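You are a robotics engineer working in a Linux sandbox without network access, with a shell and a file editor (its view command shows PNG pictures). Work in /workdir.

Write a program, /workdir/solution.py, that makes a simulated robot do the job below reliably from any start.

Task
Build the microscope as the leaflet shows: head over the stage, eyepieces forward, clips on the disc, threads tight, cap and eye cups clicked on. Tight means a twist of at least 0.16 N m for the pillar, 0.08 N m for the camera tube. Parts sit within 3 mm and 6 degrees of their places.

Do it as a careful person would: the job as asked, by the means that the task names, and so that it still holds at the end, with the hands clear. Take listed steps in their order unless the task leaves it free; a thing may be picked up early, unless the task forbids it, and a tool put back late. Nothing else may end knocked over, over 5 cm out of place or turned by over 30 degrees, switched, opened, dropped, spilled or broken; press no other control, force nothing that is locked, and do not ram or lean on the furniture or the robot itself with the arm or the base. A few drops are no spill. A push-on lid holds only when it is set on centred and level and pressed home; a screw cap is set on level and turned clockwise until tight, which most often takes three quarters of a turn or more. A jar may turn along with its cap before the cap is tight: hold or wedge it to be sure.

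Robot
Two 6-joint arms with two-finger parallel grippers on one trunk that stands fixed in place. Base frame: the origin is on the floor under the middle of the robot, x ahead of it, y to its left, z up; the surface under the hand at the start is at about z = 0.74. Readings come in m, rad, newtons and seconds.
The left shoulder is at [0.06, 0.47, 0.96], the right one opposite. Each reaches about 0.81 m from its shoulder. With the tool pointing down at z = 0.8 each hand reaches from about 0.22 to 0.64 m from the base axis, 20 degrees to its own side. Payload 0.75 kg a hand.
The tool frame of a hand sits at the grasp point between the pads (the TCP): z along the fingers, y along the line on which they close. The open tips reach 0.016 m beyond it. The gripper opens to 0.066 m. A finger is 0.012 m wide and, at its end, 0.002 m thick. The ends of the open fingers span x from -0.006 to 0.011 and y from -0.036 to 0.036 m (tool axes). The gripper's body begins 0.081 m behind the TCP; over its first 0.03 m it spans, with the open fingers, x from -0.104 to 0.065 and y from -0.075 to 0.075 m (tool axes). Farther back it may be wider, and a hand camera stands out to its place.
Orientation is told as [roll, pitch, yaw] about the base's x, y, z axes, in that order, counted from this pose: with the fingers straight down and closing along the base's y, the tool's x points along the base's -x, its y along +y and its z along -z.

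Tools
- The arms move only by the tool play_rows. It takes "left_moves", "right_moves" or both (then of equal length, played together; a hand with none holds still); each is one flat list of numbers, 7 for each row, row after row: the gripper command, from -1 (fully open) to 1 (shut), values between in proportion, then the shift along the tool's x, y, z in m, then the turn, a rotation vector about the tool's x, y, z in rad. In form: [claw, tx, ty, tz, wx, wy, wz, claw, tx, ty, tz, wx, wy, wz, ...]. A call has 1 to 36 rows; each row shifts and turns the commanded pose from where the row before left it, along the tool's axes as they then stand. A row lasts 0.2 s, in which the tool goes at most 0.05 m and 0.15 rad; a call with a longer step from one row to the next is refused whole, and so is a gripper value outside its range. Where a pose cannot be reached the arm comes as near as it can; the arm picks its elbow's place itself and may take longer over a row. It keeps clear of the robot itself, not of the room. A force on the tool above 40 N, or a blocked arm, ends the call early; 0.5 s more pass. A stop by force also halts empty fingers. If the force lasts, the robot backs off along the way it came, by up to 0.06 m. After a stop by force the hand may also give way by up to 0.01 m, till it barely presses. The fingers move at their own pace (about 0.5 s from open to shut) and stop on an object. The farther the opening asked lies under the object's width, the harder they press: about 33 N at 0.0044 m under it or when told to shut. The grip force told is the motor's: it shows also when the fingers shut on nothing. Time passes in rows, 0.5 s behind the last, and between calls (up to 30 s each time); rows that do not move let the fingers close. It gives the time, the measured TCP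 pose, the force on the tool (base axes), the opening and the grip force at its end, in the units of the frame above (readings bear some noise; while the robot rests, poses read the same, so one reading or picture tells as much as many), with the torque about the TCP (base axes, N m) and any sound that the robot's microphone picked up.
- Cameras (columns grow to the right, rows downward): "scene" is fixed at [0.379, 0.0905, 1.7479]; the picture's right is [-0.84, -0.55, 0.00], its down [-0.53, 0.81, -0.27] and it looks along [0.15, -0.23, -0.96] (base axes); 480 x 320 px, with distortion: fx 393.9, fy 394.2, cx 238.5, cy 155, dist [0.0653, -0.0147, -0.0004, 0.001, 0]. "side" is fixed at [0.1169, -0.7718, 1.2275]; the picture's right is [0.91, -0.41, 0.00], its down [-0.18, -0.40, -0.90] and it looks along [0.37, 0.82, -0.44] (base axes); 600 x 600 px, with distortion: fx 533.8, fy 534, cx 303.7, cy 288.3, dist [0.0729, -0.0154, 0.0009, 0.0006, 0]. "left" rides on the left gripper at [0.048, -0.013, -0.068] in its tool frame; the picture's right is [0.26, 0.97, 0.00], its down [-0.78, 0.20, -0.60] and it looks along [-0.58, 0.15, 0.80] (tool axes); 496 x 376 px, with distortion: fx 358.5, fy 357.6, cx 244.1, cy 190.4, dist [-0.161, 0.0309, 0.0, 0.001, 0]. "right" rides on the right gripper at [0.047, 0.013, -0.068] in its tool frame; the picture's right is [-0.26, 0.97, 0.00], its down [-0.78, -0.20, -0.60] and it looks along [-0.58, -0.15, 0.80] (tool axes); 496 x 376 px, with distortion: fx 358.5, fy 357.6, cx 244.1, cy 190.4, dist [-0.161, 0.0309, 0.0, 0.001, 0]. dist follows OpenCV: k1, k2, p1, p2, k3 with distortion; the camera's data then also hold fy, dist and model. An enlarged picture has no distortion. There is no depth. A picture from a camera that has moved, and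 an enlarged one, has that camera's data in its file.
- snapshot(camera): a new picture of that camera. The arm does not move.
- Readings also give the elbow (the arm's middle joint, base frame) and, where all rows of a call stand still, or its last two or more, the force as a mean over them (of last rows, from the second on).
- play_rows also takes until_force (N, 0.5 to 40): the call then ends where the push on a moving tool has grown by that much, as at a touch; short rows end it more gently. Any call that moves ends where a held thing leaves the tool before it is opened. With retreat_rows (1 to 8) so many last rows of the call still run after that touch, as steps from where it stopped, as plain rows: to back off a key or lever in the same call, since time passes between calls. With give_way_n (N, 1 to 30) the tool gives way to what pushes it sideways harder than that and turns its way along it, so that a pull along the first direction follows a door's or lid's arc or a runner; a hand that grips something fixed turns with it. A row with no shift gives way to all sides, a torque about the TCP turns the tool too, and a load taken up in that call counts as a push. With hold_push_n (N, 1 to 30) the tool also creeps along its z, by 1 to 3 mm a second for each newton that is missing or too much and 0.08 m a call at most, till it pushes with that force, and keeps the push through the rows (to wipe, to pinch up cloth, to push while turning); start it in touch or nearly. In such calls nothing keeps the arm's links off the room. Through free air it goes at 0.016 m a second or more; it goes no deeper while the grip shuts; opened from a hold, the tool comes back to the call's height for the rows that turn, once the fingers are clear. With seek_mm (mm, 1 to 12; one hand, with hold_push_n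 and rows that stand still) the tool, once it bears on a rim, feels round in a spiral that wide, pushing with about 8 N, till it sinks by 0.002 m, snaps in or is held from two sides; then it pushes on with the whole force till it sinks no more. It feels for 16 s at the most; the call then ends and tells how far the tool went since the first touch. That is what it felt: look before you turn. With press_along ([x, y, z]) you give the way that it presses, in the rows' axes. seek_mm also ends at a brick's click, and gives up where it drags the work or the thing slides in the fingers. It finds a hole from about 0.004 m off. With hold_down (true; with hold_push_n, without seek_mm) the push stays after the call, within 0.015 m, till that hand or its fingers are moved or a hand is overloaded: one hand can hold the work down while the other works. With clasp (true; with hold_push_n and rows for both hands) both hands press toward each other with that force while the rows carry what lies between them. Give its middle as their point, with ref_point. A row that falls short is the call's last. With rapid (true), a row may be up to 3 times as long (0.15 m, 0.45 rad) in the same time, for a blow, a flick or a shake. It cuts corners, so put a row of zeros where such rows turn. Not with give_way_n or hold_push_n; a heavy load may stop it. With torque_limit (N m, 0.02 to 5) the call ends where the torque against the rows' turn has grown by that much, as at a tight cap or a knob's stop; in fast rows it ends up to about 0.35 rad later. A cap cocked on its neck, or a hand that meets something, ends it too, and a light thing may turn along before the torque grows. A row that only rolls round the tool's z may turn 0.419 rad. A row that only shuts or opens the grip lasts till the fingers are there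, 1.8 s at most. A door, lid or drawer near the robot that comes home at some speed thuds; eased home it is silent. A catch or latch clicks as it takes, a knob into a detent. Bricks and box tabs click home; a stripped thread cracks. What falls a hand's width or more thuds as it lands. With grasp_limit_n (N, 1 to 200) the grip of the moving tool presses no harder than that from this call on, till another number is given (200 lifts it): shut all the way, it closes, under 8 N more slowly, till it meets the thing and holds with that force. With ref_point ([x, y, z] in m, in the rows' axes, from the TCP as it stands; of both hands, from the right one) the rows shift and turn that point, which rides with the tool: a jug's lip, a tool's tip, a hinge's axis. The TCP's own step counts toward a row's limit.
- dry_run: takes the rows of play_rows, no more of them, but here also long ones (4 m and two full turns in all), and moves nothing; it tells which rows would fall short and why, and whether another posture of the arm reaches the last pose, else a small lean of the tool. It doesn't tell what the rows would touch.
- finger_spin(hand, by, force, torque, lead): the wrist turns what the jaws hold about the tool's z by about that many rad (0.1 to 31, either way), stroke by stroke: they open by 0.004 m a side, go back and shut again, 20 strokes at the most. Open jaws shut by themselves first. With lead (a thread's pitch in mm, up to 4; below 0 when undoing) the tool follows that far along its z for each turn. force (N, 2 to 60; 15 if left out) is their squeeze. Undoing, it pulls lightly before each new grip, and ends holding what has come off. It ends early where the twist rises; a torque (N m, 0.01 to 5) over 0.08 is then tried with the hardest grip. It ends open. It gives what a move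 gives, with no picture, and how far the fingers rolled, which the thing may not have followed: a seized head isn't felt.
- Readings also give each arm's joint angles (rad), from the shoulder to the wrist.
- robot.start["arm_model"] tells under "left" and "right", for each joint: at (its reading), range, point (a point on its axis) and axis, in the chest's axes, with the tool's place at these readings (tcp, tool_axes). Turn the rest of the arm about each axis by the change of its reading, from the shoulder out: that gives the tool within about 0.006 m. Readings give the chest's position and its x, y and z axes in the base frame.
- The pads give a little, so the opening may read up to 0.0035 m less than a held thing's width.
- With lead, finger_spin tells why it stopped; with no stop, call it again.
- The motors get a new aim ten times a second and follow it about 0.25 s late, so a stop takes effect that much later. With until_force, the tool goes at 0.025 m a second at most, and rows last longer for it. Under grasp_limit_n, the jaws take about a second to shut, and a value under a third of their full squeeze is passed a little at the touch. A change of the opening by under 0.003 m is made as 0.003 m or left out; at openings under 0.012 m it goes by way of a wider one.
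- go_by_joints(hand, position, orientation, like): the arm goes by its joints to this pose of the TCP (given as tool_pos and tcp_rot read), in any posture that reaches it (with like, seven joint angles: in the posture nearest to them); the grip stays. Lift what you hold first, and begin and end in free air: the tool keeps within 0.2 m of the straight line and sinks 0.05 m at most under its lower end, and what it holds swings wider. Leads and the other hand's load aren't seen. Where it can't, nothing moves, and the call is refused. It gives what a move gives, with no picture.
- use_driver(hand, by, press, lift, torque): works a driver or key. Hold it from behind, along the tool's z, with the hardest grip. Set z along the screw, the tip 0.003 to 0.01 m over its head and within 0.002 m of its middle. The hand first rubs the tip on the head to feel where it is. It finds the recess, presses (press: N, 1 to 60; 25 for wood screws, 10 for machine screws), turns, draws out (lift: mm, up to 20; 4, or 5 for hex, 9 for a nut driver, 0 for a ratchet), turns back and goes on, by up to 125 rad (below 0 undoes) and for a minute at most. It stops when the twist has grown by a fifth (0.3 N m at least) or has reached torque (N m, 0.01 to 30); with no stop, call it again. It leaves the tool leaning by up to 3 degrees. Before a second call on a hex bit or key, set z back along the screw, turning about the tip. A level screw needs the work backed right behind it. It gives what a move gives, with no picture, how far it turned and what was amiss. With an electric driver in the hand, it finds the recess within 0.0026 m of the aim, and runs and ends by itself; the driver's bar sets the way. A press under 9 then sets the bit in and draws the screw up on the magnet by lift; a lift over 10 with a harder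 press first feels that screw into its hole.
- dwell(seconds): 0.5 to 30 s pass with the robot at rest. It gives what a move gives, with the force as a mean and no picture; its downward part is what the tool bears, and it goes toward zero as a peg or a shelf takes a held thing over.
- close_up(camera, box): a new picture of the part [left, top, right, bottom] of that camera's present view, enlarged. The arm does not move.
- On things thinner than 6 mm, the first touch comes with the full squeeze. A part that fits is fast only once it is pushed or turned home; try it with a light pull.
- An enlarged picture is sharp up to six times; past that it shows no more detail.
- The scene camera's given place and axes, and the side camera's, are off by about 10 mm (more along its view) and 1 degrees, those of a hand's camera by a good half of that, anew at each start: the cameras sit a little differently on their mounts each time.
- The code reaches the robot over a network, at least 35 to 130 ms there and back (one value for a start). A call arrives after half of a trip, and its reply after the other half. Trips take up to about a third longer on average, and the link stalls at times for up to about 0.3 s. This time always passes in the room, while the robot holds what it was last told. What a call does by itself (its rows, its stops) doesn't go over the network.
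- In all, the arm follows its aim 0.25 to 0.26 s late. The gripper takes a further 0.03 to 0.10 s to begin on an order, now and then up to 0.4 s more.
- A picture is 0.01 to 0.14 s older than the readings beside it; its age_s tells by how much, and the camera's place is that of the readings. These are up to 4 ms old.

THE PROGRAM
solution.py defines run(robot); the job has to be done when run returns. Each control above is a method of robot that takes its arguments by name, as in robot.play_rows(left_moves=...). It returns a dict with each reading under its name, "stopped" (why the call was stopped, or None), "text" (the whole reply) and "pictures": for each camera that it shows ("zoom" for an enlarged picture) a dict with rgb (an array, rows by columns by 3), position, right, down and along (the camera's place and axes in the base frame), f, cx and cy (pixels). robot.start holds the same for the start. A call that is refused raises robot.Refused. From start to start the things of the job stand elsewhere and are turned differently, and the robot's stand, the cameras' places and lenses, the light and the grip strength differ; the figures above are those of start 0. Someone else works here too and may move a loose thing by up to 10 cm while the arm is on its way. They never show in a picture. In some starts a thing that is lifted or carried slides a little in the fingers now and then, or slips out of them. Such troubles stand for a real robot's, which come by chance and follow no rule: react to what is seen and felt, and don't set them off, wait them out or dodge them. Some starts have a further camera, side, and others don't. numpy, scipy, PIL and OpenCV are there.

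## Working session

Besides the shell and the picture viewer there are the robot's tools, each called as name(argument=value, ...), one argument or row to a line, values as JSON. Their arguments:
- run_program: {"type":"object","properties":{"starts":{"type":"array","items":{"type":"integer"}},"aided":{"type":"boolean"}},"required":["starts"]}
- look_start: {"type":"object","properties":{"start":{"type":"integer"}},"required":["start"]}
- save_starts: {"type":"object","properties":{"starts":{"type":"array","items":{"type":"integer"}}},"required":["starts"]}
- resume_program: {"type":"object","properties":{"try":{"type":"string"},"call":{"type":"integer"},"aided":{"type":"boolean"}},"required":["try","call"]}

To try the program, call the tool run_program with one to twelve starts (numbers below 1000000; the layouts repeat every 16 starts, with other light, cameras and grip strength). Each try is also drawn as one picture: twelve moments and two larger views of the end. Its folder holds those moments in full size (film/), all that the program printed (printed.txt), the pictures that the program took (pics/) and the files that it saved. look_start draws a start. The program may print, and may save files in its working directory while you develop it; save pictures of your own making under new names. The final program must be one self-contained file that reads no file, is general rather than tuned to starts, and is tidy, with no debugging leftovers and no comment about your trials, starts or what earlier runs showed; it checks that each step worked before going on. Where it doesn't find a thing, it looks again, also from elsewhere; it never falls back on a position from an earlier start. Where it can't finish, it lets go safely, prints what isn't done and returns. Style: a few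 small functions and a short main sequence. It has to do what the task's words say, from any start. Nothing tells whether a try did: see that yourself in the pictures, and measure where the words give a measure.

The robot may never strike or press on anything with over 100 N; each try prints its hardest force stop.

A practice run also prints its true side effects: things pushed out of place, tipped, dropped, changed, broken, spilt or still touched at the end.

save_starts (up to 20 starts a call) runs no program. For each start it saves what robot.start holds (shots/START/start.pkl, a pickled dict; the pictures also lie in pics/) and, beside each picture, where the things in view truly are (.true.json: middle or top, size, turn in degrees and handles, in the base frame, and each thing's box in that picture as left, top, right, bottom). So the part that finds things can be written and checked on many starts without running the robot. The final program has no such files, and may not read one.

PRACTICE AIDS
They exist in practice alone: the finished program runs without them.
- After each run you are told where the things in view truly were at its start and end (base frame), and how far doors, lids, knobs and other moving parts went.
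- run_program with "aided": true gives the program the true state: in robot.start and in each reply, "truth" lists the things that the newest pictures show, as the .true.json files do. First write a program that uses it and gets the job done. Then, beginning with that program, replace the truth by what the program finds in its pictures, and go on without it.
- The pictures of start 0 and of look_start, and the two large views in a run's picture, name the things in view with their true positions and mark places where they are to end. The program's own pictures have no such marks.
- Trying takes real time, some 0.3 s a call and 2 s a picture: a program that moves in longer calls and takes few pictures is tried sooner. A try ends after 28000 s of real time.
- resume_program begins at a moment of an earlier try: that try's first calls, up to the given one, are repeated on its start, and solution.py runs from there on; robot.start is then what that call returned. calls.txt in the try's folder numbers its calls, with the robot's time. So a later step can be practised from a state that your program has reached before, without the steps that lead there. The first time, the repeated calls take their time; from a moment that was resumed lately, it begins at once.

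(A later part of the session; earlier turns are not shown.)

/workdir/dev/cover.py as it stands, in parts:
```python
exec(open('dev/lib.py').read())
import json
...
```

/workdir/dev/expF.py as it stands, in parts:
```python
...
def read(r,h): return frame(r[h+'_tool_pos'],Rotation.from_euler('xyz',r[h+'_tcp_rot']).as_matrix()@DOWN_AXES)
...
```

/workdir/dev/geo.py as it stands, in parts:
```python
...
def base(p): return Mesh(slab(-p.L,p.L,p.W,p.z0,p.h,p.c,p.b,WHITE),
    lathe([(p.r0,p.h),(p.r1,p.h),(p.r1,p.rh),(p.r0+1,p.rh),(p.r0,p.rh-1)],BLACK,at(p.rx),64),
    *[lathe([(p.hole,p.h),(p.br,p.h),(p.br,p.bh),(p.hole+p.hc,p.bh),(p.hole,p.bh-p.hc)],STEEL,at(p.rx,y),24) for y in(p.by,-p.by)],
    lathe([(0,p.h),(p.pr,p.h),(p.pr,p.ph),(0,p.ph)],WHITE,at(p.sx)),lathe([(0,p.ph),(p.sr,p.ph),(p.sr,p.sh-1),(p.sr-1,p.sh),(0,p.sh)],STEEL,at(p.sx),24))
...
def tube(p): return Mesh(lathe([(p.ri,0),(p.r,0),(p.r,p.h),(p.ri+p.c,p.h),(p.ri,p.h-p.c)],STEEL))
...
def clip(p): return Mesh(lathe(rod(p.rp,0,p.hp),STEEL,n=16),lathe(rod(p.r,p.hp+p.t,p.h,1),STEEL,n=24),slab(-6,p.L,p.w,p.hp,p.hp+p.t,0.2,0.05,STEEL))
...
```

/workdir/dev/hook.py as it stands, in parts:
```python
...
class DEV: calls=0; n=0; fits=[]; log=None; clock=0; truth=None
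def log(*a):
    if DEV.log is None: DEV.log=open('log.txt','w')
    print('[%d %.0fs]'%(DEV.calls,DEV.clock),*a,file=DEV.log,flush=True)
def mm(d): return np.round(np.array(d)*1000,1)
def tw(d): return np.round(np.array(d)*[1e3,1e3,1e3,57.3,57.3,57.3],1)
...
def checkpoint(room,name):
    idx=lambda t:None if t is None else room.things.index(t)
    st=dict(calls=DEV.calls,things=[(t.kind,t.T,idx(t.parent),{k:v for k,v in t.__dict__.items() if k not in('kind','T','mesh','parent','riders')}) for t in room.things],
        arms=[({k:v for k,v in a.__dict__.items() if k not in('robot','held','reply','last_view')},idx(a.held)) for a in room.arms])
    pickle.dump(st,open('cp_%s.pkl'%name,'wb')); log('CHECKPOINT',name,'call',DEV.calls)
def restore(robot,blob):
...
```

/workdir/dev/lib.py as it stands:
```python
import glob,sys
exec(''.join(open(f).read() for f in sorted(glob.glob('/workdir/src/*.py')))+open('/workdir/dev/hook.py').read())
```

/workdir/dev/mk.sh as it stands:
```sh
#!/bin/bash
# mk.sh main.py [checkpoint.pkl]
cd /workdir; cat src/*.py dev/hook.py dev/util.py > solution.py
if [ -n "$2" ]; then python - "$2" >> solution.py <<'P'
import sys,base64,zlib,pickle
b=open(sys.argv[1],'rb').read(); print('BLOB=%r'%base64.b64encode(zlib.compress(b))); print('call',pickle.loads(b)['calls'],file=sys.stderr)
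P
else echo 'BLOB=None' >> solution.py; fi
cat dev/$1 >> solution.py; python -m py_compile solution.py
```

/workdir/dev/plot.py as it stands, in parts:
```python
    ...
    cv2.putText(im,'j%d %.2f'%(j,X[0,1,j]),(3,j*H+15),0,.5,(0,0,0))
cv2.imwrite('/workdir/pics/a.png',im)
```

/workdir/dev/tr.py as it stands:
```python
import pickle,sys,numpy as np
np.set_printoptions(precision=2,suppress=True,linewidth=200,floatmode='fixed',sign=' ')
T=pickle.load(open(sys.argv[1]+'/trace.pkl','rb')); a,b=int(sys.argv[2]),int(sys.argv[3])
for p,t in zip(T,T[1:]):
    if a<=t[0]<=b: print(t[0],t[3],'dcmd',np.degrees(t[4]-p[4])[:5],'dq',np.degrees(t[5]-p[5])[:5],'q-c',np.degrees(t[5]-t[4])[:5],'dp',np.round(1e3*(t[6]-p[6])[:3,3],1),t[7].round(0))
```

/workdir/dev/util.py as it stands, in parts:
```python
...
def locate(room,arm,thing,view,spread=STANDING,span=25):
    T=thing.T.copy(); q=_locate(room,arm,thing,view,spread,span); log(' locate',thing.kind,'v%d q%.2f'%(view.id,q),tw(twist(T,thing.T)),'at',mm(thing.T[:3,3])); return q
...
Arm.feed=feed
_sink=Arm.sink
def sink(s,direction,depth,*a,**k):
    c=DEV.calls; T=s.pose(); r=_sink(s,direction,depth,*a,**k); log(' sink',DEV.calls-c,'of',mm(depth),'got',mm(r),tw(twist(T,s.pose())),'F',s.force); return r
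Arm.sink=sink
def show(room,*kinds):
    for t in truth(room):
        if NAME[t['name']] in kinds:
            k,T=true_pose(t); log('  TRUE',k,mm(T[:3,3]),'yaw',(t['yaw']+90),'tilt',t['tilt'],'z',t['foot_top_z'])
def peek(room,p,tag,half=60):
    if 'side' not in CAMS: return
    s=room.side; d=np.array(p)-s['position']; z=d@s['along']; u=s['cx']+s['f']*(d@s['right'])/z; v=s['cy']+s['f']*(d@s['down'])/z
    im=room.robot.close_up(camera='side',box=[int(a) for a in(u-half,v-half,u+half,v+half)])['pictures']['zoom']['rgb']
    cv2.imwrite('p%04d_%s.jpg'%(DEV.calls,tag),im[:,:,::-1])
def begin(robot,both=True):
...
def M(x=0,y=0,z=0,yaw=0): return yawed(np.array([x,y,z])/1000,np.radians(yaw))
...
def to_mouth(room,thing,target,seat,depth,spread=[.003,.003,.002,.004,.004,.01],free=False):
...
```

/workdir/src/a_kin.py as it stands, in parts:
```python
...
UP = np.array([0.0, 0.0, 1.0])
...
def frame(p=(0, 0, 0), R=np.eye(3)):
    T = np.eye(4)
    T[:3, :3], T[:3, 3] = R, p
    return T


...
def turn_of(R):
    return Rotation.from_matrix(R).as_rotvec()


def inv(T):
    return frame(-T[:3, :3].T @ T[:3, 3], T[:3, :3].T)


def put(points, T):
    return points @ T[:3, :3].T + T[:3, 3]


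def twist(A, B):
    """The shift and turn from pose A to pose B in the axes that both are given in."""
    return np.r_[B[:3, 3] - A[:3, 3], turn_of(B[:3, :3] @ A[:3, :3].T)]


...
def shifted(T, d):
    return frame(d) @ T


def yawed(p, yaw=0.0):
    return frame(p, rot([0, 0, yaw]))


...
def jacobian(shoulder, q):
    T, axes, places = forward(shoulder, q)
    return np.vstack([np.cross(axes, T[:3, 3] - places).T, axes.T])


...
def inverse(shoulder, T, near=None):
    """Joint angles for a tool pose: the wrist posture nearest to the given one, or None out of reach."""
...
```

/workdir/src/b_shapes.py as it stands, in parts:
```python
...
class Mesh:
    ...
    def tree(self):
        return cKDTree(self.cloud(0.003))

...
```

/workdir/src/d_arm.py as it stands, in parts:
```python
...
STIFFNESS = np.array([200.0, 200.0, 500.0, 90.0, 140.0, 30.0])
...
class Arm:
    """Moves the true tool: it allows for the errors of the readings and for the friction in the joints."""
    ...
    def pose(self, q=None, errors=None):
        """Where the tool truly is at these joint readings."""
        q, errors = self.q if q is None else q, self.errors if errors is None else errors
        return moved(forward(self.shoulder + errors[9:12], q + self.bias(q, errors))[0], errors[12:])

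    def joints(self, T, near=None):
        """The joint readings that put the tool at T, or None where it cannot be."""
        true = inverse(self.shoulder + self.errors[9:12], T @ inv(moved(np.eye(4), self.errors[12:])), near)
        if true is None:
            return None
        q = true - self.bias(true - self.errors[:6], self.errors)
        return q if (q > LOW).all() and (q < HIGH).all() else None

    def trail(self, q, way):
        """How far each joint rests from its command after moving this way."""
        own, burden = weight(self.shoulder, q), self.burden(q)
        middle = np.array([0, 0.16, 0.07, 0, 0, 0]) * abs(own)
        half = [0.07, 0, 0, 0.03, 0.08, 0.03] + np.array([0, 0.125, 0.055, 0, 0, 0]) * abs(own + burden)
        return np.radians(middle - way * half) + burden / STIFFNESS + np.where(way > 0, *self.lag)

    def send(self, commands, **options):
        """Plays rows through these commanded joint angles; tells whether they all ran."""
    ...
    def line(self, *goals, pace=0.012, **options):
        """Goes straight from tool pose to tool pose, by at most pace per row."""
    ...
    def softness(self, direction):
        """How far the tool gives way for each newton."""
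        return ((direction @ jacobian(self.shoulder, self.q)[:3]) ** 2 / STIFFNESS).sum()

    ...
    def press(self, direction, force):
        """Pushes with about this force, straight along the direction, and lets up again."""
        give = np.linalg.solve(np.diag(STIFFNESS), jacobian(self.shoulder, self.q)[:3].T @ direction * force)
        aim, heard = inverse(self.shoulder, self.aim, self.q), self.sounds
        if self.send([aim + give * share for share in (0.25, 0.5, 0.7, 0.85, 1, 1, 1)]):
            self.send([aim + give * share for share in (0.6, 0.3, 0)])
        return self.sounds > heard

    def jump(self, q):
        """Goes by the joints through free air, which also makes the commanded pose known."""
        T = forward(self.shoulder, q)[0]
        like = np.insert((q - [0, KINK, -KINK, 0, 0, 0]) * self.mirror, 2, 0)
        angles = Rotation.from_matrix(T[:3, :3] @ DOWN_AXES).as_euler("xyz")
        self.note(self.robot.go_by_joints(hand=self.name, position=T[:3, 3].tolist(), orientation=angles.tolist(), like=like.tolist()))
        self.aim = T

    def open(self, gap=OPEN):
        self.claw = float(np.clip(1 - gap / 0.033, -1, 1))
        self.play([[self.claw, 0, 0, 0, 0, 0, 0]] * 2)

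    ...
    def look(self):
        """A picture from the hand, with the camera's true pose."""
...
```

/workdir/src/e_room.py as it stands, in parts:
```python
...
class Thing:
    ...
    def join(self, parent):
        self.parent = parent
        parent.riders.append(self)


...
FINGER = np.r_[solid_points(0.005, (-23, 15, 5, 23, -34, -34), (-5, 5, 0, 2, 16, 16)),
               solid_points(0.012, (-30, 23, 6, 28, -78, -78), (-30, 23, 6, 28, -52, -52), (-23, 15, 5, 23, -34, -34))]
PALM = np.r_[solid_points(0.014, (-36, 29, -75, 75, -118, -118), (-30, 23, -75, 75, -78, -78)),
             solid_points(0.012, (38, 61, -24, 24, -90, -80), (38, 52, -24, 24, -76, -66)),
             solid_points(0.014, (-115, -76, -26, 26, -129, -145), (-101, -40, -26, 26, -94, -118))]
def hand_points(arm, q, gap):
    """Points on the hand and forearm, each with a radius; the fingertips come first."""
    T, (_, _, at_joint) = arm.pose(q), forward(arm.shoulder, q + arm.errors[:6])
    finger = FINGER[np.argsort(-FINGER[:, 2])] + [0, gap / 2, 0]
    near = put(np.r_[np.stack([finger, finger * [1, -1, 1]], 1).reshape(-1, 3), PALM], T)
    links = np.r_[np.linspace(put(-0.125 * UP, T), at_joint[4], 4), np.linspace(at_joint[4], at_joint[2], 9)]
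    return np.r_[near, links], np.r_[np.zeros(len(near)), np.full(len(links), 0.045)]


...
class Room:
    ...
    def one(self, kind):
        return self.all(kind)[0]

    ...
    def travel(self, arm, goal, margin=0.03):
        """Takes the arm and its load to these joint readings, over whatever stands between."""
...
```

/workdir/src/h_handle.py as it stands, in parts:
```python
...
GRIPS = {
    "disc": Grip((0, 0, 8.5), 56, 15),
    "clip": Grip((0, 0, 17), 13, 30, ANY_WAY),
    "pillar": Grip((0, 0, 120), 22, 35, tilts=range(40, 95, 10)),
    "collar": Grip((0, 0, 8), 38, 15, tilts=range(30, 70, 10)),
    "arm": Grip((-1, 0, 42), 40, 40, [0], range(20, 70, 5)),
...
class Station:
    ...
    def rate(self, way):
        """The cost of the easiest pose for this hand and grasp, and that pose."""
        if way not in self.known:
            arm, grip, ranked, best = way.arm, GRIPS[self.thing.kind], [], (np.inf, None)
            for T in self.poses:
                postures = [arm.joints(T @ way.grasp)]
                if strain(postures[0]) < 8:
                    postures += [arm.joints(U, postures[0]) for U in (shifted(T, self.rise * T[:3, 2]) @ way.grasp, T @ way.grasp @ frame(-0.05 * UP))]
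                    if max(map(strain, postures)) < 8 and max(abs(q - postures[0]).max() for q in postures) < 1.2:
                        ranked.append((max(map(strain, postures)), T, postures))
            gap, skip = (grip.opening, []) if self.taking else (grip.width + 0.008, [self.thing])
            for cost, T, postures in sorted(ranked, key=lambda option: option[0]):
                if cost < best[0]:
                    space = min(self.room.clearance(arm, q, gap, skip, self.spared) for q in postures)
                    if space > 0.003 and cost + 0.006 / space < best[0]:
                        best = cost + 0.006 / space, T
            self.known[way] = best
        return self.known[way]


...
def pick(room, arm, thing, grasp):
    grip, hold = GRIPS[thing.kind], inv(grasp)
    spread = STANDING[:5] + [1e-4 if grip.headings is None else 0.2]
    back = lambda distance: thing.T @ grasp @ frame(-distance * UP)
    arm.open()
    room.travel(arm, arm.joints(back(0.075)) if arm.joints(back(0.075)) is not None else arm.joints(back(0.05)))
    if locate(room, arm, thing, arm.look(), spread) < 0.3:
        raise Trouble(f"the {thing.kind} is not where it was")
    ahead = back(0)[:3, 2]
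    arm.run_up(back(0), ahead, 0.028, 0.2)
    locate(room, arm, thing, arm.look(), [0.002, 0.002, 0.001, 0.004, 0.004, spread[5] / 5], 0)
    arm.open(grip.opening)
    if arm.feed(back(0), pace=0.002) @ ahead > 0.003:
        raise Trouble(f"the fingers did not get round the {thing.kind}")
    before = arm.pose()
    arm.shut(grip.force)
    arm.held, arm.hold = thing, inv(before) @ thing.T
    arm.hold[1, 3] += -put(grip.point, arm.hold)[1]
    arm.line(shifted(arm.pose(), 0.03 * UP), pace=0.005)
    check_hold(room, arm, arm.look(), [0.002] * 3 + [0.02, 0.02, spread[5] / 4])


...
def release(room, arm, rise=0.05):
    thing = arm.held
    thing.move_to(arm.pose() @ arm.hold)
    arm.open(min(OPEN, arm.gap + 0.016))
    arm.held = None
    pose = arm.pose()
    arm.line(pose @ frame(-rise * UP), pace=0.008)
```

```bash
cd /workdir; cat > /tmp/x.py <<'E'
exec(open('dev/lib.py').read())
class R: start={}
blob=base64.b64encode(zlib.compress(open('runs/024_start4/cp_collar.pkl','rb').read()))
room=restore(R,blob); arm=room.arms[0]; tube=room.one('tube')
T=pickle.load(open('runs/026_start4/trace.pkl','rb'))
for t in T[:14]:
    P,r=hand_points(arm,t[5],.066); d,k=tube.mesh.tree.query(put(P,inv(tube.T))); i=np.argmin(d-r)
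    print(t[0],np.degrees(t[5]).round(),mm((d-r)[i]),mm(put(P[i],inv(t[6]))),r[i],mm(P[i]))
# overlay
import json
def overlay(f,q,gap,box,k=3):
    j=json.load(open(f+'.json')); im=cv2.imread(f+'.png'); P,r=hand_points(arm,q,gap)
    Rm=np.array([j['right'],j['down'],j['along']]); X=(P-j['position'])@Rm.T
    uv=cv2.projectPoints(X,np.zeros(3),np.zeros(3),np.array([[j.get('f',j.get('fx')),0,j['cx']],[0,j['fy'],j['cy']],[0,0,1]]),np.array(j['dist']))[0][:,0]
    im=(255*(im/255.)**.5).astype(np.uint8); im=cv2.resize(im[box[1]:box[3],box[0]:box[2]],None,fx=k,fy=k,interpolation=cv2.INTER_CUBIC); raw=im.copy()
    for (u,v),rr,z in zip(uv,r,X[:,2]):
        cv2.circle(im,(int((u-box[0])*k),int((v-box[1])*k)),int(rr/z*j['fy']*k),(0,0,255),1)
    return np.hstack([raw,im])
q=[t for t in T if t[0]==304][0][5]
cv2.imwrite('pics/a.png',overlay('runs/026_start4/pics/348_side',q,.04,(250,20,600,320),2))
E
python /tmp/x.py
```

```text
269 [  44.   52.   51.  -15.   47. -155.] 196.6 [-104.5   26.  -102.8] 0.0 [ 436.4 -155.5  946.9]
270 [  40.   40.  107. -137.   24.  -27.] 18.6 [-101.   13.  -94.] 0.0 [ 388.6 -257.1  801.1]
272 [  38.   50.   98. -142.   24.  -24.] 7.8 [-108.5   17.3 -131.7] 0.0 [ 389.7 -260.   780.7]
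274 [  38.   50.   98. -142.   23.  -24.] 7.7 [-108.5   17.3 -131.7] 0.0 [ 389.7 -260.2  780.3]
275 [  37.   50.   96. -142.   23.  -25.] 14.2 [-108.5   17.3 -131.7] 0.0 [ 396.3 -259.4  780.3]
276 [  37.   51.   95. -141.   22.  -25.] 19.8 [-108.5    0.  -131.7] 0.0 [ 397.8 -242.7  780.2]
277 [  37.   51.   94. -142.   22.  -25.] 22.9 [-108.5    0.  -131.7] 0.0 [ 401.2 -242.5  778.9]
278 [  37.   52.   94. -141.   22.  -26.] 25.8 [-108.5   -0.  -131.7] 0.0 [ 403.8 -241.3  777.8]
279 [  36.   52.   93. -141.   21.  -26.] 27.9 [-108.5   -0.  -131.7] 0.0 [ 405.7 -240.4  777.7]
280 [  36.   52.   93. -141.   21.  -26.] 29.5 [-108.5   -0.  -131.7] 0.0 [ 408.  -241.5  776.9]
281 [  36.   53.   92. -141.   21.  -27.] 31.8 [-108.5    0.  -131.7] 0.0 [ 410.3 -240.9  776.5]
282 [  36.   53.   92. -141.   21.  -27.] 33.9 [-108.5   -0.  -131.7] 0.0 [ 412.3 -240.4  775.3]
283 [  36.   53.   91. -141.   21.  -27.] 34.7 [-108.5    0.  -131.7] 0.0 [ 413.  -240.   775.3]
284 [  36.   49.   92. -134.   18.  -34.] 39.9 [-115.8   26.1 -129.3] 0.0 [ 419.5 -264.3  795.7]
```

View /workdir/pics/a.png

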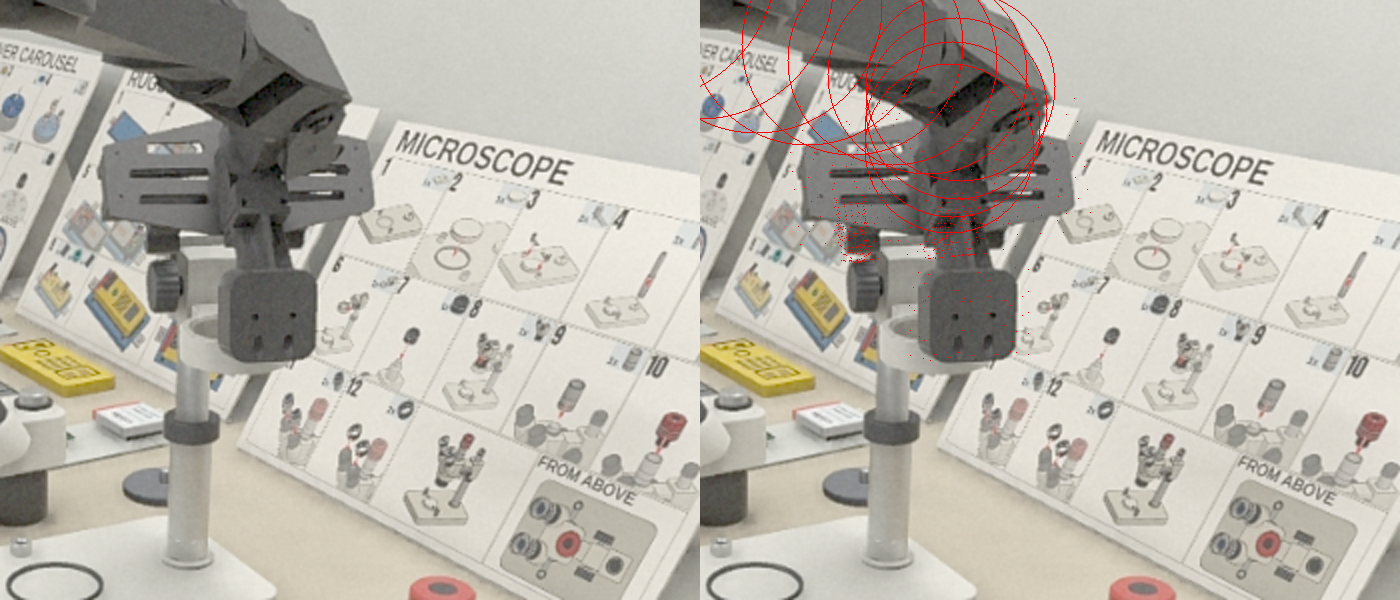

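```bash
cd /workdir; python - <<'E'
s=open('src/h_handle.py').read()
old=s[s.index("                    postures += [arm.joints(U, postures[0])"):s.index("                    if max(map(strain, postures)) < 8")]
s=s.replace(old,'''                    near = [shifted(T, self.rise * T[:3, 2]) @ way.grasp] + [T @ way.grasp @ frame(-back * UP) for back in (0.02, 0.04, 0.06)]
                    postures += [arm.joints(U, postures[0]) for U in near]
''')
s=s.replace("room.travel(arm, arm.joints(back(0.075)) if arm.joints(back(0.075)) is not None else arm.joints(back(0.05)))","room.travel(arm, arm.joints(back(0.06)))")
open('src/h_handle.py','w').write(s)
s=open('src/e_room.py').read()
s=s.replace("np.r_[np.zeros(len(near)), np.full(len(links), 0.045)]","np.repeat([0, 0.004, 0.045], [2 * len(FINGER), len(PALM), len(links)])")
open('src/e_room.py','w').write(s)
E
cat >> dev/util.py <<'E'
def lower(room,arm,goal,axis,force=8):
    left=lambda:(arm.pose()[:3,3]-goal[:3,3])@axis
    if left()>.03:
        if arm.sink(-axis,.016,force)>.012:
            while left()>.008:
                was=left(); arm.line(shifted(goal,axis*max(was-.02,.004)),pace=.005); log(' down',tw(twist(goal,arm.pose())),arm.force,arm.torque)
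                if was-left()<.003: break
            arm.sink(-axis,left()+.004,force)
    else: arm.sink(-axis,left()+.004,force)
    log('lowered',tw(twist(goal,arm.pose())))
def finish(room,arm,target,seat):
    thing=arm.held; release(room,arm); thing.join(target)
    thing.T=target.T@seat if GRIPS[thing.kind].headings is not None else frame((target.T@seat)[:3,3],thing.T[:3,:3]); locate(room,arm,thing,arm.look(),[.003]*3+[.02,.02,.05],0); log('SEAT',tw(twist(np.eye(4),inv(target.T@seat)@thing.T)))
    show(room,thing.kind,target.kind); peek(room,thing.T[:3,3],'end'+thing.kind,35); checkpoint(room,thing.kind)
def presses(room,arm,axis,forces):
    for f in forces:
        T=arm.pose(); c=arm.press(-axis,f); log('press',f,'click',c,tw(twist(T,arm.pose())),arm.force); show(room,arm.held.kind if arm.held else 'cap')
        if c: break
E
cat > dev/m6.py <<'E'
def main(robot):
    room=begin(robot); o=room.one; base=o('base'); P=o('pillar'); arm=room.arms[0]; axis=arm.axis
    lower(room,arm,arm.goal,axis,10); show(room,'arm','base')
    T=arm.pose()@arm.hold; T=yawed((P.T@M(0,0,99))[:3,3],turn_of(T[:3,:3])[2]); a=twist(T,base.T)[5]; log('swing',np.degrees(a))
    for part in np.array_split(np.linspace(0,a,16)[1:],3):
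        arm.line(*[T@yawed((0,0,0),b)@inv(arm.hold) for b in part]); show(room,'arm','base','pillar'); log(arm.force,arm.torque,tw(twist(T@yawed((0,0,0),part[-1]),arm.pose()@arm.hold)))
    presses(room,arm,axis,[12])
    finish(room,arm,P,inv(P.T)@base.T@M(71.8,0,126))
    arm,goal,axis=to_mouth(room,o('cap'),P,M(0,0,171),.007)
    lower(room,arm,goal,axis,6); show(room,'cap'); presses(room,arm,axis,[8,14,20,28]); finish(room,arm,P,M(0,0,171))
    arm,goal,axis=to_mouth(room,o('head'),o('arm'),M(-100,0,-28),.046,[.003,.003,.002,.004,.004,.03])
    lower(room,arm,goal,axis,8); show(room,'head','arm'); presses(room,arm,axis,[10]); finish(room,arm,o('arm'),M(-100,0,-28))
E
bash dev/mk.sh m6.py runs/026_start4/cp_mouth_arm.pkl
```

```text
call 306
```

resume_program(
  try="026_start4",
  call=306,
  aided=true,
)

```text
start 4: the program crashed; ended at 457 s after 18 calls; force stops 0; side effects: scope arm is still touched; picture: runs/027_start4/film.png
truly, at the start (base frame, m): microscope base middle [0.507, -0.052, 0.759], turned -94.0 degrees; stage disc middle [0.266, 0.066, 0.744], turned -88.0 degrees; stage clip middle [0.339, 0.054, 0.759], turned 174.0 degrees; stage clip middle [0.335, 0.008, 0.759], turned 174.0 degrees; stop collar middle [0.266, -0.06, 0.747], turned -91.0 degrees; focus arm middle [0.532, -0.208, 0.766], turned -76.0 degrees; microscope head middle [0.523, 0.112, 0.8], turned -93.0 degrees; eyepiece middle [0.345, -0.051, 0.765], turned -96.0 degrees; eyepiece middle [0.339, -0.111, 0.765], turned -96.0 degrees; microscope camera middle [0.656, -0.223, 0.767], turned -93.0 degrees; pillar middle [0.661, 0.095, 0.837], turned -53.0 degrees; pillar cap middle [0.359, -0.184, 0.748], turned -83.0 degrees; eye cup middle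 [0.239, -0.165, 0.748], turned -67.0 degrees; eye cup middle [0.253, -0.246, 0.748], turned -98.0 degrees; camera tube middle [0.367, -0.259, 0.762], turned -97.0 degrees; eyepiece rest middle [0.347, -0.031, 0.748], turned -96.0 degrees
truly, at the end (base frame, m): microscope base middle [0.509, -0.054, 0.759], turned -93.0 degrees; stage disc middle [0.266, 0.066, 0.744], turned -88.0 degrees; stage clip middle [0.339, 0.054, 0.759], turned 174.0 degrees; stage clip middle [0.335, 0.008, 0.759], turned 174.0 degrees; stop collar middle [0.582, -0.057, 0.859], turned 102.0 degrees; focus arm middle [0.542, -0.097, 0.892], turned -45.0 degrees; microscope head middle [0.523, 0.112, 0.8], turned -93.0 degrees; eyepiece middle [0.345, -0.051, 0.765], turned -96.0 degrees; eyepiece middle [0.339, -0.111, 0.765], turned -96.0 degrees; microscope camera middle [0.656, -0.223, 0.767], turned -93.0 degrees; pillar middle [0.581, -0.057, 0.856], turned -25.0 degrees; pillar cap middle [0.359, -0.184, 0.748], turned -83.0 degrees; eye cup middle [0.239, -0.165, 0.748], turned -67.0 degrees; eye cup middle [0.253, -0.246, 0.748], turned -98.0 degrees; camera tube middle [0.375, -0.265, 0.755], turned -69.0 degrees; camera rest middle [0.656, -0.223, 0.75], turned -93.0 degrees
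Traceback (most recent call last):
  File "solution.py", line 1090, in run
    try: main(robot)
         ~~~~^^^^^^^
  File "solution.py", line 1195, in main
    arm.line(*[T@yawed((0,0,0),b)@inv(arm.hold) for b in part]); show(room,'arm','base','pillar'); log(arm.force,arm.torque,tw(twist(T@yawed((0,0,0),part[-1]),arm.pose()@arm.hold)))
    ~~~~~~~~^^^^^^^^^^^^^^^^^^^^^^^^^^^^^^^^^^^^^^^^^^^^^^^^^^^
  File "solution.py", line 494, in line
    raise Trouble(f"a place is out of the {self.name} arm's reach")
<run_path>.Trouble: a place is out of the right arm's reach
```

```bash
cd /workdir; cat runs/027_start4/log.txt;  python dev/tr.py runs/027_start4 306 322
```

```text
[319 452s]  sink 12 of 16.0 got 3.5 [ 0.8 -0.1 -3.5  2.1 -1.7 -0.5] F [ 0.4 -1.9  5.2]
[319 452s] lowered [-0.3 -0.1 69.5  2.2 -2.1 -1. ]
[321 452s]   TRUE base [508. -52. 740.] yaw -4.0 tilt 0 z [0.74, 0.779]
[321 452s]   TRUE arm [580.2 -55.4 933. ] yaw 70.0 tilt 1 z [0.933, 0.988]
[321 452s] swing -74.00101649548587
[324 456s]   TRUE base [509. -54. 740.] yaw -3.0 tilt 0 z [0.74, 0.779]
[324 456s]   TRUE arm [581.6 -57.4 865. ] yaw 45.0 tilt 1 z [0.865, 0.918]
[324 456s]   TRUE pillar [581. -57. 767.] yaw 65.0 tilt 0 z [0.767, 0.945]
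[324 456s] [-1.6 -3.2 -3.2] [-0.23  0.18  0.07] [ 2.  -1.8  0.9  0.1 -0.1  0.4]
309 1 dcmd [ 0.00  0.11  0.35  0.42 -0.31] dq [-0.07 -0.02  0.21  0.43 -0.20] q-c [-0.30  3.11  0.65  0.26 -0.27] dp [ 0.40 -0.40 -0.30] [ 3.00  1.00 -4.00]
310 1 dcmd [ 0.00  0.12  0.34  0.42 -0.30] dq [-0.04 -0.07  0.25  0.45 -0.05] q-c [-0.34  2.91  0.56  0.28 -0.01] dp [-0.40 -0.20 -0.10] [ 5.00  2.00 -2.00]
311 1 dcmd [ 0.00  0.12  0.33  0.43 -0.30] dq [-0.08 -0.02  0.20  0.41 -0.15] q-c [-0.42  2.78  0.43  0.26  0.14] dp [ 0.30 -0.50 -0.40] [ 4.00  0.00 -0.00]
312 1 dcmd [ 0.00  0.13  0.32  0.43 -0.29] dq [-0.01 -0.09  0.28  0.59 -0.28] q-c [-0.43  2.56  0.38  0.42  0.15] dp [ 0.00  0.10  0.30] [ 4.00  0.00  1.00]
313 1 dcmd [ 0.00  0.13  0.32  0.44 -0.29] dq [ 0.01 -0.11  0.30  0.38 -0.33] q-c [-0.42  2.32  0.36  0.36  0.10] dp [ 0.00 -0.10  0.00] [ 2.00  0.00  2.00]
314 1 dcmd [ 0.00  0.13  0.31  0.44 -0.29] dq [-0.01  0.03  0.25  0.53 -0.31] q-c [-0.43  2.22  0.31  0.45  0.08] dp [ 0.30  0.00 -0.90] [ 3.00 -0.00  2.00]
315 1 dcmd [ 0.00  0.14  0.30  0.45 -0.28] dq [ 0.01 -0.02  0.15  0.30 -0.17] q-c [-0.42  2.06  0.15  0.30  0.19] dp [ 0.00  0.10 -0.20] [ 1.00 -1.00  1.00]
316 1 dcmd [ 0.00  0.14  0.30  0.45 -0.28] dq [-0.01  0.03  0.09  0.28 -0.08] q-c [-0.43  1.95 -0.05  0.12  0.39] dp [ 0.00  0.10 -0.50] [ 0.00 -1.00  2.00]
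317 1 dcmd [ 0.00  0.15  0.29  0.46 -0.27] dq [-0.02 -0.02  0.26  0.71 -0.38] q-c [-0.46  1.78 -0.08  0.38  0.29] dp [ 0.50  0.00 -0.10] [ 0.00 -2.00  5.00]
318 1 dcmd [ 0.00  0.15  0.28  0.46 -0.27] dq [ 0.01 -0.03  0.30  0.66 -0.32] q-c [-0.45  1.60 -0.06  0.58  0.23] dp [ 0.00  0.20 -0.50] [ 1.00 -0.00  5.00]
319 1 dcmd [ 0.00  0.16  0.28  0.47 -0.26] dq [ 0.00 -0.09  0.26  0.56 -0.24] q-c [-0.44  1.36 -0.08  0.67  0.25] dp [-0.10  0.10  0.30] [ 0.00 -2.00  5.00]
322 16 dcmd [  7.75  -2.24  12.22 -14.04 -30.05] dq [  7.62   0.01  12.54 -11.72 -29.68] q-c [-0.57  3.60  0.24  3.00  0.63] dp [ -1.70   0.70 -68.60] [-2.00 -3.00 -3.00]
```

```bash
cd /workdir; python - <<'E'
s=open('src/d_arm.py').read()
a=s.index("    def sink("); b=s.index("    def jump(")
s=s[:a]+'''    def drive(self, direction, depth, force, goal=None):
        """Pushes straight ahead, harder where it is held up, till it is that deep, clicks or bears this force; gives how far it got."""
        start, heard = self.pose(), self.sounds
        offset = self.q - inverse(self.shoulder, self.aim, self.q)
        got, push, step = 0.0, 0.0, 0.0015
        while got < depth and push <= force and self.sounds == heard:
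            guide = start if goal is None or got < 0.008 else shifted(goal, direction * ((start - goal)[:3, 3] @ direction))
            q = self.joints(shifted(guide, (got + step) * direction), self.q)
            if q is None:
                break
            J = jacobian(self.shoulder, q)
            rates = np.linalg.solve(J, np.r_[direction, 0, 0, 0])
            edge, other = self.trail(q, np.sign(rates)), self.trail(q, -np.sign(rates))
            offset = np.where((abs(offset - edge) > 0.4 * abs(other - edge)) & (abs(rates) > 0.25), edge, offset)
            if not self.send([q - offset + J[:3].T @ direction * push / STIFFNESS]):
                break
            gain = (self.pose() - start)[:3, 3] @ direction - got
            got += gain
            if gain < 0.4 * step:
                push, step = 1.2 * push + 1, 0.0015
            else:
                push, step = max(0, push - gain / self.softness(direction)), np.clip(min(got, depth - got) / 4, 0.0015, 0.008)
        self.send([self.q - offset])
        self.way = np.where(offset > self.trail(self.q, np.zeros(6)), -1, 1)
        return got

'''+s[b:]
open('src/d_arm.py','w').write(s)
s=open('dev/util.py').read()
a=s.index('_sink=Arm.sink'); b=s.index('def show(')
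s=s[:a]+'''_drive=Arm.drive
def drive(s,direction,depth,force,*a,**k):
    c=DEV.calls; T=s.pose(); h=s.sounds; r=_drive(s,direction,depth,force,*a,**k); log(' drive',DEV.calls-c,'of',mm(depth),force,'N got',mm(r),tw(twist(T,s.pose())),'F',s.force,'CLICK'*(s.sounds>h)); return r
Arm.drive=drive
'''+s[b:]
a=s.index('def lower('); b=s.index('def finish(')
s=s[:a]+'''def lower(room,arm,goal,axis,force=8):
    arm.drive(-axis,(arm.pose()[:3,3]-goal[:3,3])@axis+.003,force,goal)
    log('lowered',tw(twist(goal,arm.pose())))
'''+s[b:s.index('def presses')]
open('dev/util.py','w').write(s)
E
cat > dev/m6.py <<'E'
def main(robot):
    room=begin(robot); o=room.one; base=o('base'); P=o('pillar'); arm=room.arms[0]; axis=arm.axis
    lower(room,arm,arm.goal,axis,12); show(room,'arm','base')
    T=arm.pose()@arm.hold; T=yawed((P.T@M(0,0,99))[:3,3],turn_of(T[:3,:3])[2]); a=twist(T,base.T)[5]; log('swing',np.degrees(a))
    for b in np.linspace(0,a,16): log(np.degrees(b).round(),(lambda q:q if q is None else np.degrees(q).round())(arm.joints(T@yawed((0,0,0),b)@inv(arm.hold),arm.q)))
    for part in np.array_split(np.linspace(0,a,16)[1:],3):
        try: arm.line(*[T@yawed((0,0,0),b)@inv(arm.hold) for b in part])
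        except Trouble: break
        show(room,'arm','base','pillar'); log(arm.force,arm.torque,tw(twist(T@yawed((0,0,0),part[-1]),arm.pose()@arm.hold)))
    arm.drive(-UP,.003,12)
    finish(room,arm,P,inv(P.T)@arm.pose()@arm.hold)
    arm,goal,axis=to_mouth(room,o('cap'),P,M(0,0,171),.007)
    lower(room,arm,goal,axis,28); show(room,'cap'); finish(room,arm,P,M(0,0,171))
    arm,goal,axis=to_mouth(room,o('head'),o('arm'),M(-100,0,-28),.046,[.003,.003,.002,.004,.004,.03])
    lower(room,arm,goal,axis,12); show(room,'head','arm'); finish(room,arm,o('arm'),M(-100,0,-28))
E
bash dev/mk.sh m6.py runs/026_start4/cp_mouth_arm.pkl
```

```text
call 306
```

resume_program(
  try="026_start4",
  call=306,
  aided=true,
)

```text
start 4: the program crashed; ended at 490 s after 60 calls; force stops 0; side effects: none; picture: runs/028_start4/film.png
truly, at the start (base frame, m): microscope base middle [0.507, -0.052, 0.759], turned -94.0 degrees; stage disc middle [0.266, 0.066, 0.744], turned -88.0 degrees; stage clip middle [0.339, 0.054, 0.759], turned 174.0 degrees; stage clip middle [0.335, 0.008, 0.759], turned 174.0 degrees; stop collar middle [0.266, -0.06, 0.747], turned -91.0 degrees; focus arm middle [0.532, -0.208, 0.766], turned -76.0 degrees; microscope head middle [0.523, 0.112, 0.8], turned -93.0 degrees; eyepiece middle [0.345, -0.051, 0.765], turned -96.0 degrees; eyepiece middle [0.339, -0.111, 0.765], turned -96.0 degrees; microscope camera middle [0.656, -0.223, 0.767], turned -93.0 degrees; pillar middle [0.661, 0.095, 0.837], turned -53.0 degrees; pillar cap middle [0.359, -0.184, 0.748], turned -83.0 degrees; eye cup middle [0.239, -0.165, 0.748], turned -67.0 degrees; eye cup middle [0.253, -0.246, 0.748], turned -98.0 degrees; camera tube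 middle [0.367, -0.259, 0.762], turned -97.0 degrees; eyepiece rest middle [0.347, -0.031, 0.748], turned -96.0 degrees
truly, at the end (base frame, m): microscope base middle [0.508, -0.052, 0.759], turned -94.0 degrees; stage disc middle [0.266, 0.066, 0.744], turned -88.0 degrees; stage clip middle [0.339, 0.054, 0.759], turned 174.0 degrees; stage clip middle [0.335, 0.008, 0.759], turned 174.0 degrees; stop collar middle [0.58, -0.057, 0.859], turned 100.0 degrees; focus arm middle [0.542, -0.098, 0.891], turned -43.0 degrees; microscope head middle [0.523, 0.112, 0.8], turned -93.0 degrees; eyepiece middle [0.345, -0.051, 0.765], turned -96.0 degrees; eyepiece middle [0.339, -0.111, 0.765], turned -96.0 degrees; microscope camera middle [0.656, -0.223, 0.767], turned -93.0 degrees; pillar middle [0.58, -0.057, 0.856], turned -26.0 degrees; pillar cap middle [0.359, -0.184, 0.748], turned -83.0 degrees; eye cup middle [0.239, -0.165, 0.748], turned -67.0 degrees; eye cup middle [0.253, -0.246, 0.748], turned -98.0 degrees; camera tube middle [0.375, -0.265, 0.755], turned -69.0 degrees; camera rest middle [0.656, -0.223, 0.75], turned -93.0 degrees
Traceback (most recent call last):
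  File "solution.py", line 1096, in run
    try: main(robot)
         ~~~~^^^^^^^
  File "solution.py", line 1196, in main
    arm,goal,axis=to_mouth(room,o('cap'),P,M(0,0,171),.007)
                  ~~~~~~~~^^^^^^^^^^^^^^^^^^^^^^^^^^^^^^^^^
  File "solution.py", line 1171, in to_mouth
    pick(room,arm,thing,way.grasp)
    ~~~~^^^^^^^^^^^^^^^^^^^^^^^^^^
  File "solution.py", line 953, in pick
    raise Trouble(f"the {thing.kind} is not where it was")
<run_path>.Trouble: the cap is not where it was
```

```bash
cd /workdir; cat runs/028_start4/log.txt;  python dev/tr.py runs/028_start4 306 345
```

```text
[342 471s]  drive 35 of 76.1 12 N got 72.9 [  1.7  -1.1 -72.5   0.9  -0.3   0.7] F [-1.3 -3.7  7.9] 
[342 471s] lowered [ 0.6 -1.1  0.6  1.  -0.7  0.2]
[344 471s]   TRUE base [508. -52. 740.] yaw -4.0 tilt 0 z [0.74, 0.779]
[344 471s]   TRUE arm [580.2 -56.1 866. ] yaw 71.0 tilt 0 z [0.866, 0.918]
[344 471s] swing -75.2089124874767
[344 471s] 0.0 [31. 53. 61. 58. 35. 99.]
[344 471s] -5.0 [ 32.  51.  64.  59.  29. 101.]
[344 471s] -10.0 [ 34.  50.  67.  59.  23. 104.]
[344 471s] -15.0 [ 35.  48.  69.  58.  18. 109.]
[344 471s] -20.0 [ 37.  47.  71.  54.  12. 116.]
[344 471s] -25.0 [ 39.  47.  72.  42.   7. 131.]
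[344 471s] -30.0 [ 40.  47.  72.  10.   4. 168.]
[344 471s] -35.0 [ 42.  47.  72. 143. -11.  37.]
[344 471s] -40.0 [ 44.  47.  72. 122. -15.  62.]
[344 471s] -45.0 [ 46.  48.  70. 115. -20.  73.]
[344 471s] -50.0 [ 47.  49.  68. 112. -26.  79.]
[344 471s] -55.0 [ 49.  50.  66. 112. -32.  83.]
[344 471s] -60.0 [ 50.  52.  63. 113. -38.  85.]
[344 471s] -65.0 [ 52.  54.  59. 114. -44.  87.]
[344 471s] -70.0 [ 53.  56.  55. 115. -50.  88.]
[344 471s] -75.0 [ 54.  59.  49. 116. -56.  89.]
[347 474s]   TRUE base [508. -52. 740.] yaw -4.0 tilt 0 z [0.74, 0.779]
[347 474s]   TRUE arm [580.9 -56.7 866. ] yaw 46.0 tilt 0 z [0.866, 0.918]
[347 474s]   TRUE pillar [580. -57. 767.] yaw 63.0 tilt 0 z [0.767, 0.945]
[347 474s] [-1.7 -3.7 -4.1] [-0.2   0.12  0.11] [ 1.  -1.3  0.9  0.1 -0.5  0.8]
[357 482s]  drive 10 of 3.0 12 N got 0.5 [ 0.8  1.  -0.7  0.3 -0.6  0.4] F [-8.2 -9.3  6.6] 
[360 486s]  locate arm v0 q0.20 [0. 0. 0. 0. 0. 0.] at [583.1 -55.7 866.7]
[360 486s] SEAT [0. 0. 0. 0. 0. 0.]
[362 486s]   TRUE arm [580.2 -57.  864. ] yaw 47.0 tilt 1 z [0.864, 0.918]
[362 486s]   TRUE pillar [580. -57. 767.] yaw 64.0 tilt 0 z [0.767, 0.945]
[363 486s] CHECKPOINT arm call 363
[363 486s] plan cap direct R40^ h0 [ 28  44 111  73  35  43] [  45   49   51  -21   39 -152] cost 1.3 cpu 0.9
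[366 490s]  locate cap v1 q0.00 [0. 0. 0. 0. 0. 0.] at [ 359. -184.  740.]
309 1 dcmd [ 0.00  0.11  0.21  0.28 -0.19] dq [-0.04  0.07  0.22  0.55 -0.19] q-c [-0.34  0.62  0.63  0.22 -0.10] dp [ 0.20  0.00 -1.20] [-0.00 -3.00  3.00]
310 1 dcmd [ 0.00  0.06  0.12  0.16 -0.11] dq [-0.01  0.02  0.04  0.15 -0.07] q-c [-0.35  0.58  0.56  0.21 -0.07] dp [ 0.20  0.00 -0.20] [-1.00 -3.00  3.00]
311 1 dcmd [ 0.00  0.20  0.07 -0.03  0.01] dq [-0.00 -0.01  0.05  0.14 -0.05] q-c [-0.35  0.38  0.54  0.38 -0.13] dp [-0.00  0.10  0.00] [-0.00 -2.00  4.00]
312 1 dcmd [ 0.00  0.22  0.06 -0.07  0.03] dq [-0.06  0.15  0.20  0.14 -0.22] q-c [-0.42  0.30  0.68  0.59 -0.38] dp [ 0.60 -0.80 -2.60] [ 2.00  1.00 -2.00]
313 1 dcmd [ 0.00 -0.05  0.21  0.43 -0.28] dq [ 0.07  0.36  0.18  0.04 -0.11] q-c [-0.34  0.71  0.65  0.21 -0.21] dp [-0.60  0.40 -5.20] [ 1.00 -0.00 -1.00]
314 1 dcmd [-0.22  0.69 -0.50  0.56  0.52] dq [-0.08  0.51  0.11  0.47  0.02] q-c [-0.21  0.53  1.27  0.11 -0.71] dp [ 0.20 -0.20 -5.70] [-2.00 -2.00 -2.00]
315 1 dcmd [ 0.00  0.43  0.65  0.98 -0.63] dq [-0.07  0.37  0.17  1.00 -0.17] q-c [-0.28  0.47  0.78  0.13 -0.25] dp [ 0.40  0.40 -3.40] [-1.00 -3.00  1.00]
316 1 dcmd [ 0.00  0.27  0.37  0.59 -0.36] dq [-0.03  0.23  0.05  0.47 -0.10] q-c [-0.32  0.44  0.46  0.01  0.01] dp [ 0.40  0.20 -2.00] [-4.00 -6.00  2.00]
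317 1 dcmd [ 0.00  0.08 -0.09 -0.28  0.16] dq [ 0.02  0.41  0.18 -0.15 -0.12] q-c [-0.29  0.76  0.74  0.14 -0.27] dp [-0.30 -0.40 -6.10] [-1.00 -2.00 -2.00]
318 1 dcmd [ 0.00  0.58  0.90  1.71 -0.99] dq [ 0.00  0.35  0.16  0.60 -0.27] q-c [-0.29  0.53 -0.00 -0.96  0.45] dp [ 0.20  0.40 -3.80] [-4.00 -5.00  2.00]
319 1 dcmd [ 0.00  0.33  0.35  0.67 -0.37] dq [-0.02  0.33  0.43  0.80 -0.41] q-c [-0.31  0.54  0.08 -0.84  0.41] dp [-0.00 -0.10 -5.10] [-4.00 -6.00  1.00]
320 1 dcmd [ 0.00  0.37  0.36  0.74 -0.39] dq [-0.01  0.29  0.59  1.01 -0.60] q-c [-0.31  0.46  0.30 -0.58  0.20] dp [ 0.00 -0.20 -5.20] [-3.00 -6.00  1.00]
321 1 dcmd [ 0.00  0.38  0.34  0.76 -0.38] dq [-0.08  0.14  0.18  0.65 -0.07] q-c [-0.40  0.21  0.13 -0.68  0.52] dp [ 0.20 -0.30 -1.60] [-6.00 -5.00  2.00]
322 1 dcmd [-0.00 -0.18 -0.28 -0.78  0.39] dq [ 0.01  0.21  0.20  0.23 -0.29] q-c [-0.39  0.60  0.61  0.33 -0.16] dp [ 0.20 -0.20 -3.10] [-5.00 -6.00  2.00]
323 1 dcmd [ 0.00  0.48  0.53  1.36 -0.67] dq [ 0.01  0.27  0.07  0.34 -0.16] q-c [-0.38  0.40  0.16 -0.69  0.34] dp [ 0.10  0.20 -2.90] [-8.00 -9.00  3.00]
324 1 dcmd [-0.00 -0.03 -0.13 -0.48  0.22] dq [-0.02  0.08  0.06  0.19  0.04] q-c [-0.40  0.50  0.35 -0.02  0.16] dp [-0.20 -0.00 -1.00] [-8.00 -8.00  3.00]
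325 1 dcmd [ 0.00  0.37  0.33  0.87 -0.41] dq [ 0.10  0.52  0.54  0.88 -0.73] q-c [-0.30  0.65  0.56 -0.01 -0.16] dp [-0.30  0.30 -7.70] [-1.00 -3.00 -2.00]
326 1 dcmd [ 0.00  0.35  0.30  0.90 -0.41] dq [-0.01  0.07  0.27  0.63 -0.30] q-c [-0.31  0.38  0.53 -0.29 -0.05] dp [ 0.10 -0.10 -1.50] [-4.00 -6.00  2.00]
327 1 dcmd [ 0.00  0.08 -0.03 -0.26  0.11] dq [-0.07  0.21  0.17  0.56 -0.00] q-c [-0.38  0.52  0.73  0.54 -0.16] dp [-0.10 -0.40 -2.60] [-2.00 -3.00 -0.00]
328 1 dcmd [ 0.00  0.17  0.19  0.72 -0.31] dq [-0.02  0.18  0.04  0.43 -0.10] q-c [-0.40  0.52  0.57  0.25  0.05] dp [ 0.30  0.20 -1.40] [-3.00 -5.00  1.00]
329 1 dcmd [ 0.00  0.09  0.06  0.16 -0.07] dq [-0.00  0.02 -0.00  0.04  0.01] q-c [-0.40  0.45  0.51  0.13  0.13] dp [ 0.00  0.00 -0.10] [-4.00 -5.00  2.00]
330 1 dcmd [ 0.00  0.07 -0.02 -0.26  0.10] dq [ 0.00  0.10  0.05  0.09 -0.02] q-c [-0.40  0.47  0.58  0.48  0.01] dp [-0.20 -0.00 -1.20] [-4.00 -6.00  2.00]
331 1 dcmd [ 0.00  0.10  0.10  0.38 -0.16] dq [-0.01  0.14  0.04  0.31 -0.05] q-c [-0.41  0.51  0.52  0.41  0.12] dp [ 0.00  0.10 -1.30] [-5.00 -6.00  0.00]
332 1 dcmd [ 0.00 -0.01  0.03  0.18 -0.07] dq [ 0.00  0.21  0.05 -0.01 -0.03] q-c [-0.41  0.73  0.55  0.22  0.16] dp [-0.20 -0.20 -2.70] [-4.00 -5.00 -0.00]
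333 1 dcmd [ 0.00  0.17  0.10  0.31 -0.13] dq [ 0.00  0.07  0.04  0.28 -0.12] q-c [-0.40  0.63  0.48  0.19  0.17] dp [ 0.20  0.20 -0.50] [-5.00 -6.00  2.00]
334 1 dcmd [ 0.00  0.22  0.07  0.01 -0.01] dq [ 0.01  0.10  0.21  0.49 -0.26] q-c [-0.40  0.51  0.62  0.67 -0.07] dp [ 0.10 -0.00 -1.60] [-2.00 -6.00  3.00]
335 1 dcmd [ 0.00  0.02  0.05  0.29 -0.11] dq [-0.00 -0.00  0.09  0.07 -0.04] q-c [-0.40  0.49  0.66  0.45 -0.00] dp [-0.10 -0.20 -0.50] [-4.00 -5.00  1.00]
336 1 dcmd [ 0.00  0.24  0.07  0.01 -0.02] dq [-0.02  0.01  0.13  0.37 -0.03] q-c [-0.42  0.26  0.72  0.81 -0.02] dp [-0.10 -0.00 -0.30] [-5.00 -6.00  5.00]
337 1 dcmd [ 0.00  0.26  0.07 -0.02 -0.00] dq [ 0.00  0.00 -0.06  0.03  0.00] q-c [-0.42  0.00  0.58  0.86 -0.02] dp [ 0.20  0.10  0.50] [-7.00 -6.00  6.00]
338 1 dcmd [ 0.00  0.24  0.05 -0.16  0.05] dq [ 0.00  0.05 -0.02 -0.01  0.00] q-c [-0.42 -0.20  0.51  1.01 -0.07] dp [ 0.00  0.00 -0.40] [-5.00 -6.00  7.00]
339 1 dcmd [ 0.00  0.37  0.10 -0.05  0.00] dq [-0.08  0.03 -0.05 -0.00  0.09] q-c [-0.50 -0.54  0.36  1.05  0.02] dp [ 0.50 -0.60 -0.00] [-8.00 -6.00  9.00]
340 1 dcmd [ 0.00  0.41  0.10 -0.12  0.03] dq [ 0.01 -0.01  0.02 -0.02 -0.04] q-c [-0.49 -0.95  0.28  1.15 -0.05] dp [ 0.00 -0.00 -0.10] [-6.00 -7.00 14.00]
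341 1 dcmd [ 0.00  0.50  0.13 -0.13  0.03] dq [-0.01  0.04  0.05  0.31 -0.06] q-c [-0.51 -1.42  0.20  1.59 -0.13] dp [ 0.10  0.10 -0.20] [-7.00 -7.00 18.00]
342 1 dcmd [-0.21 -2.17 -0.15  1.76 -0.21] dq [-0.08 -0.04  0.33  1.32 -0.06] q-c [-0.38  0.72  0.68  1.16  0.02] dp [-0.10  0.10  0.40] [-1.00 -4.00  8.00]
345 11 dcmd [  7.88  -8.72  10.63 -17.20 -27.66] dq [  7.75  -5.96  10.59 -13.00 -27.30] q-c [-0.51  3.48  0.64  5.36  0.38] dp [-3.70  2.00  0.30] [-2.00 -4.00 -4.00]
```

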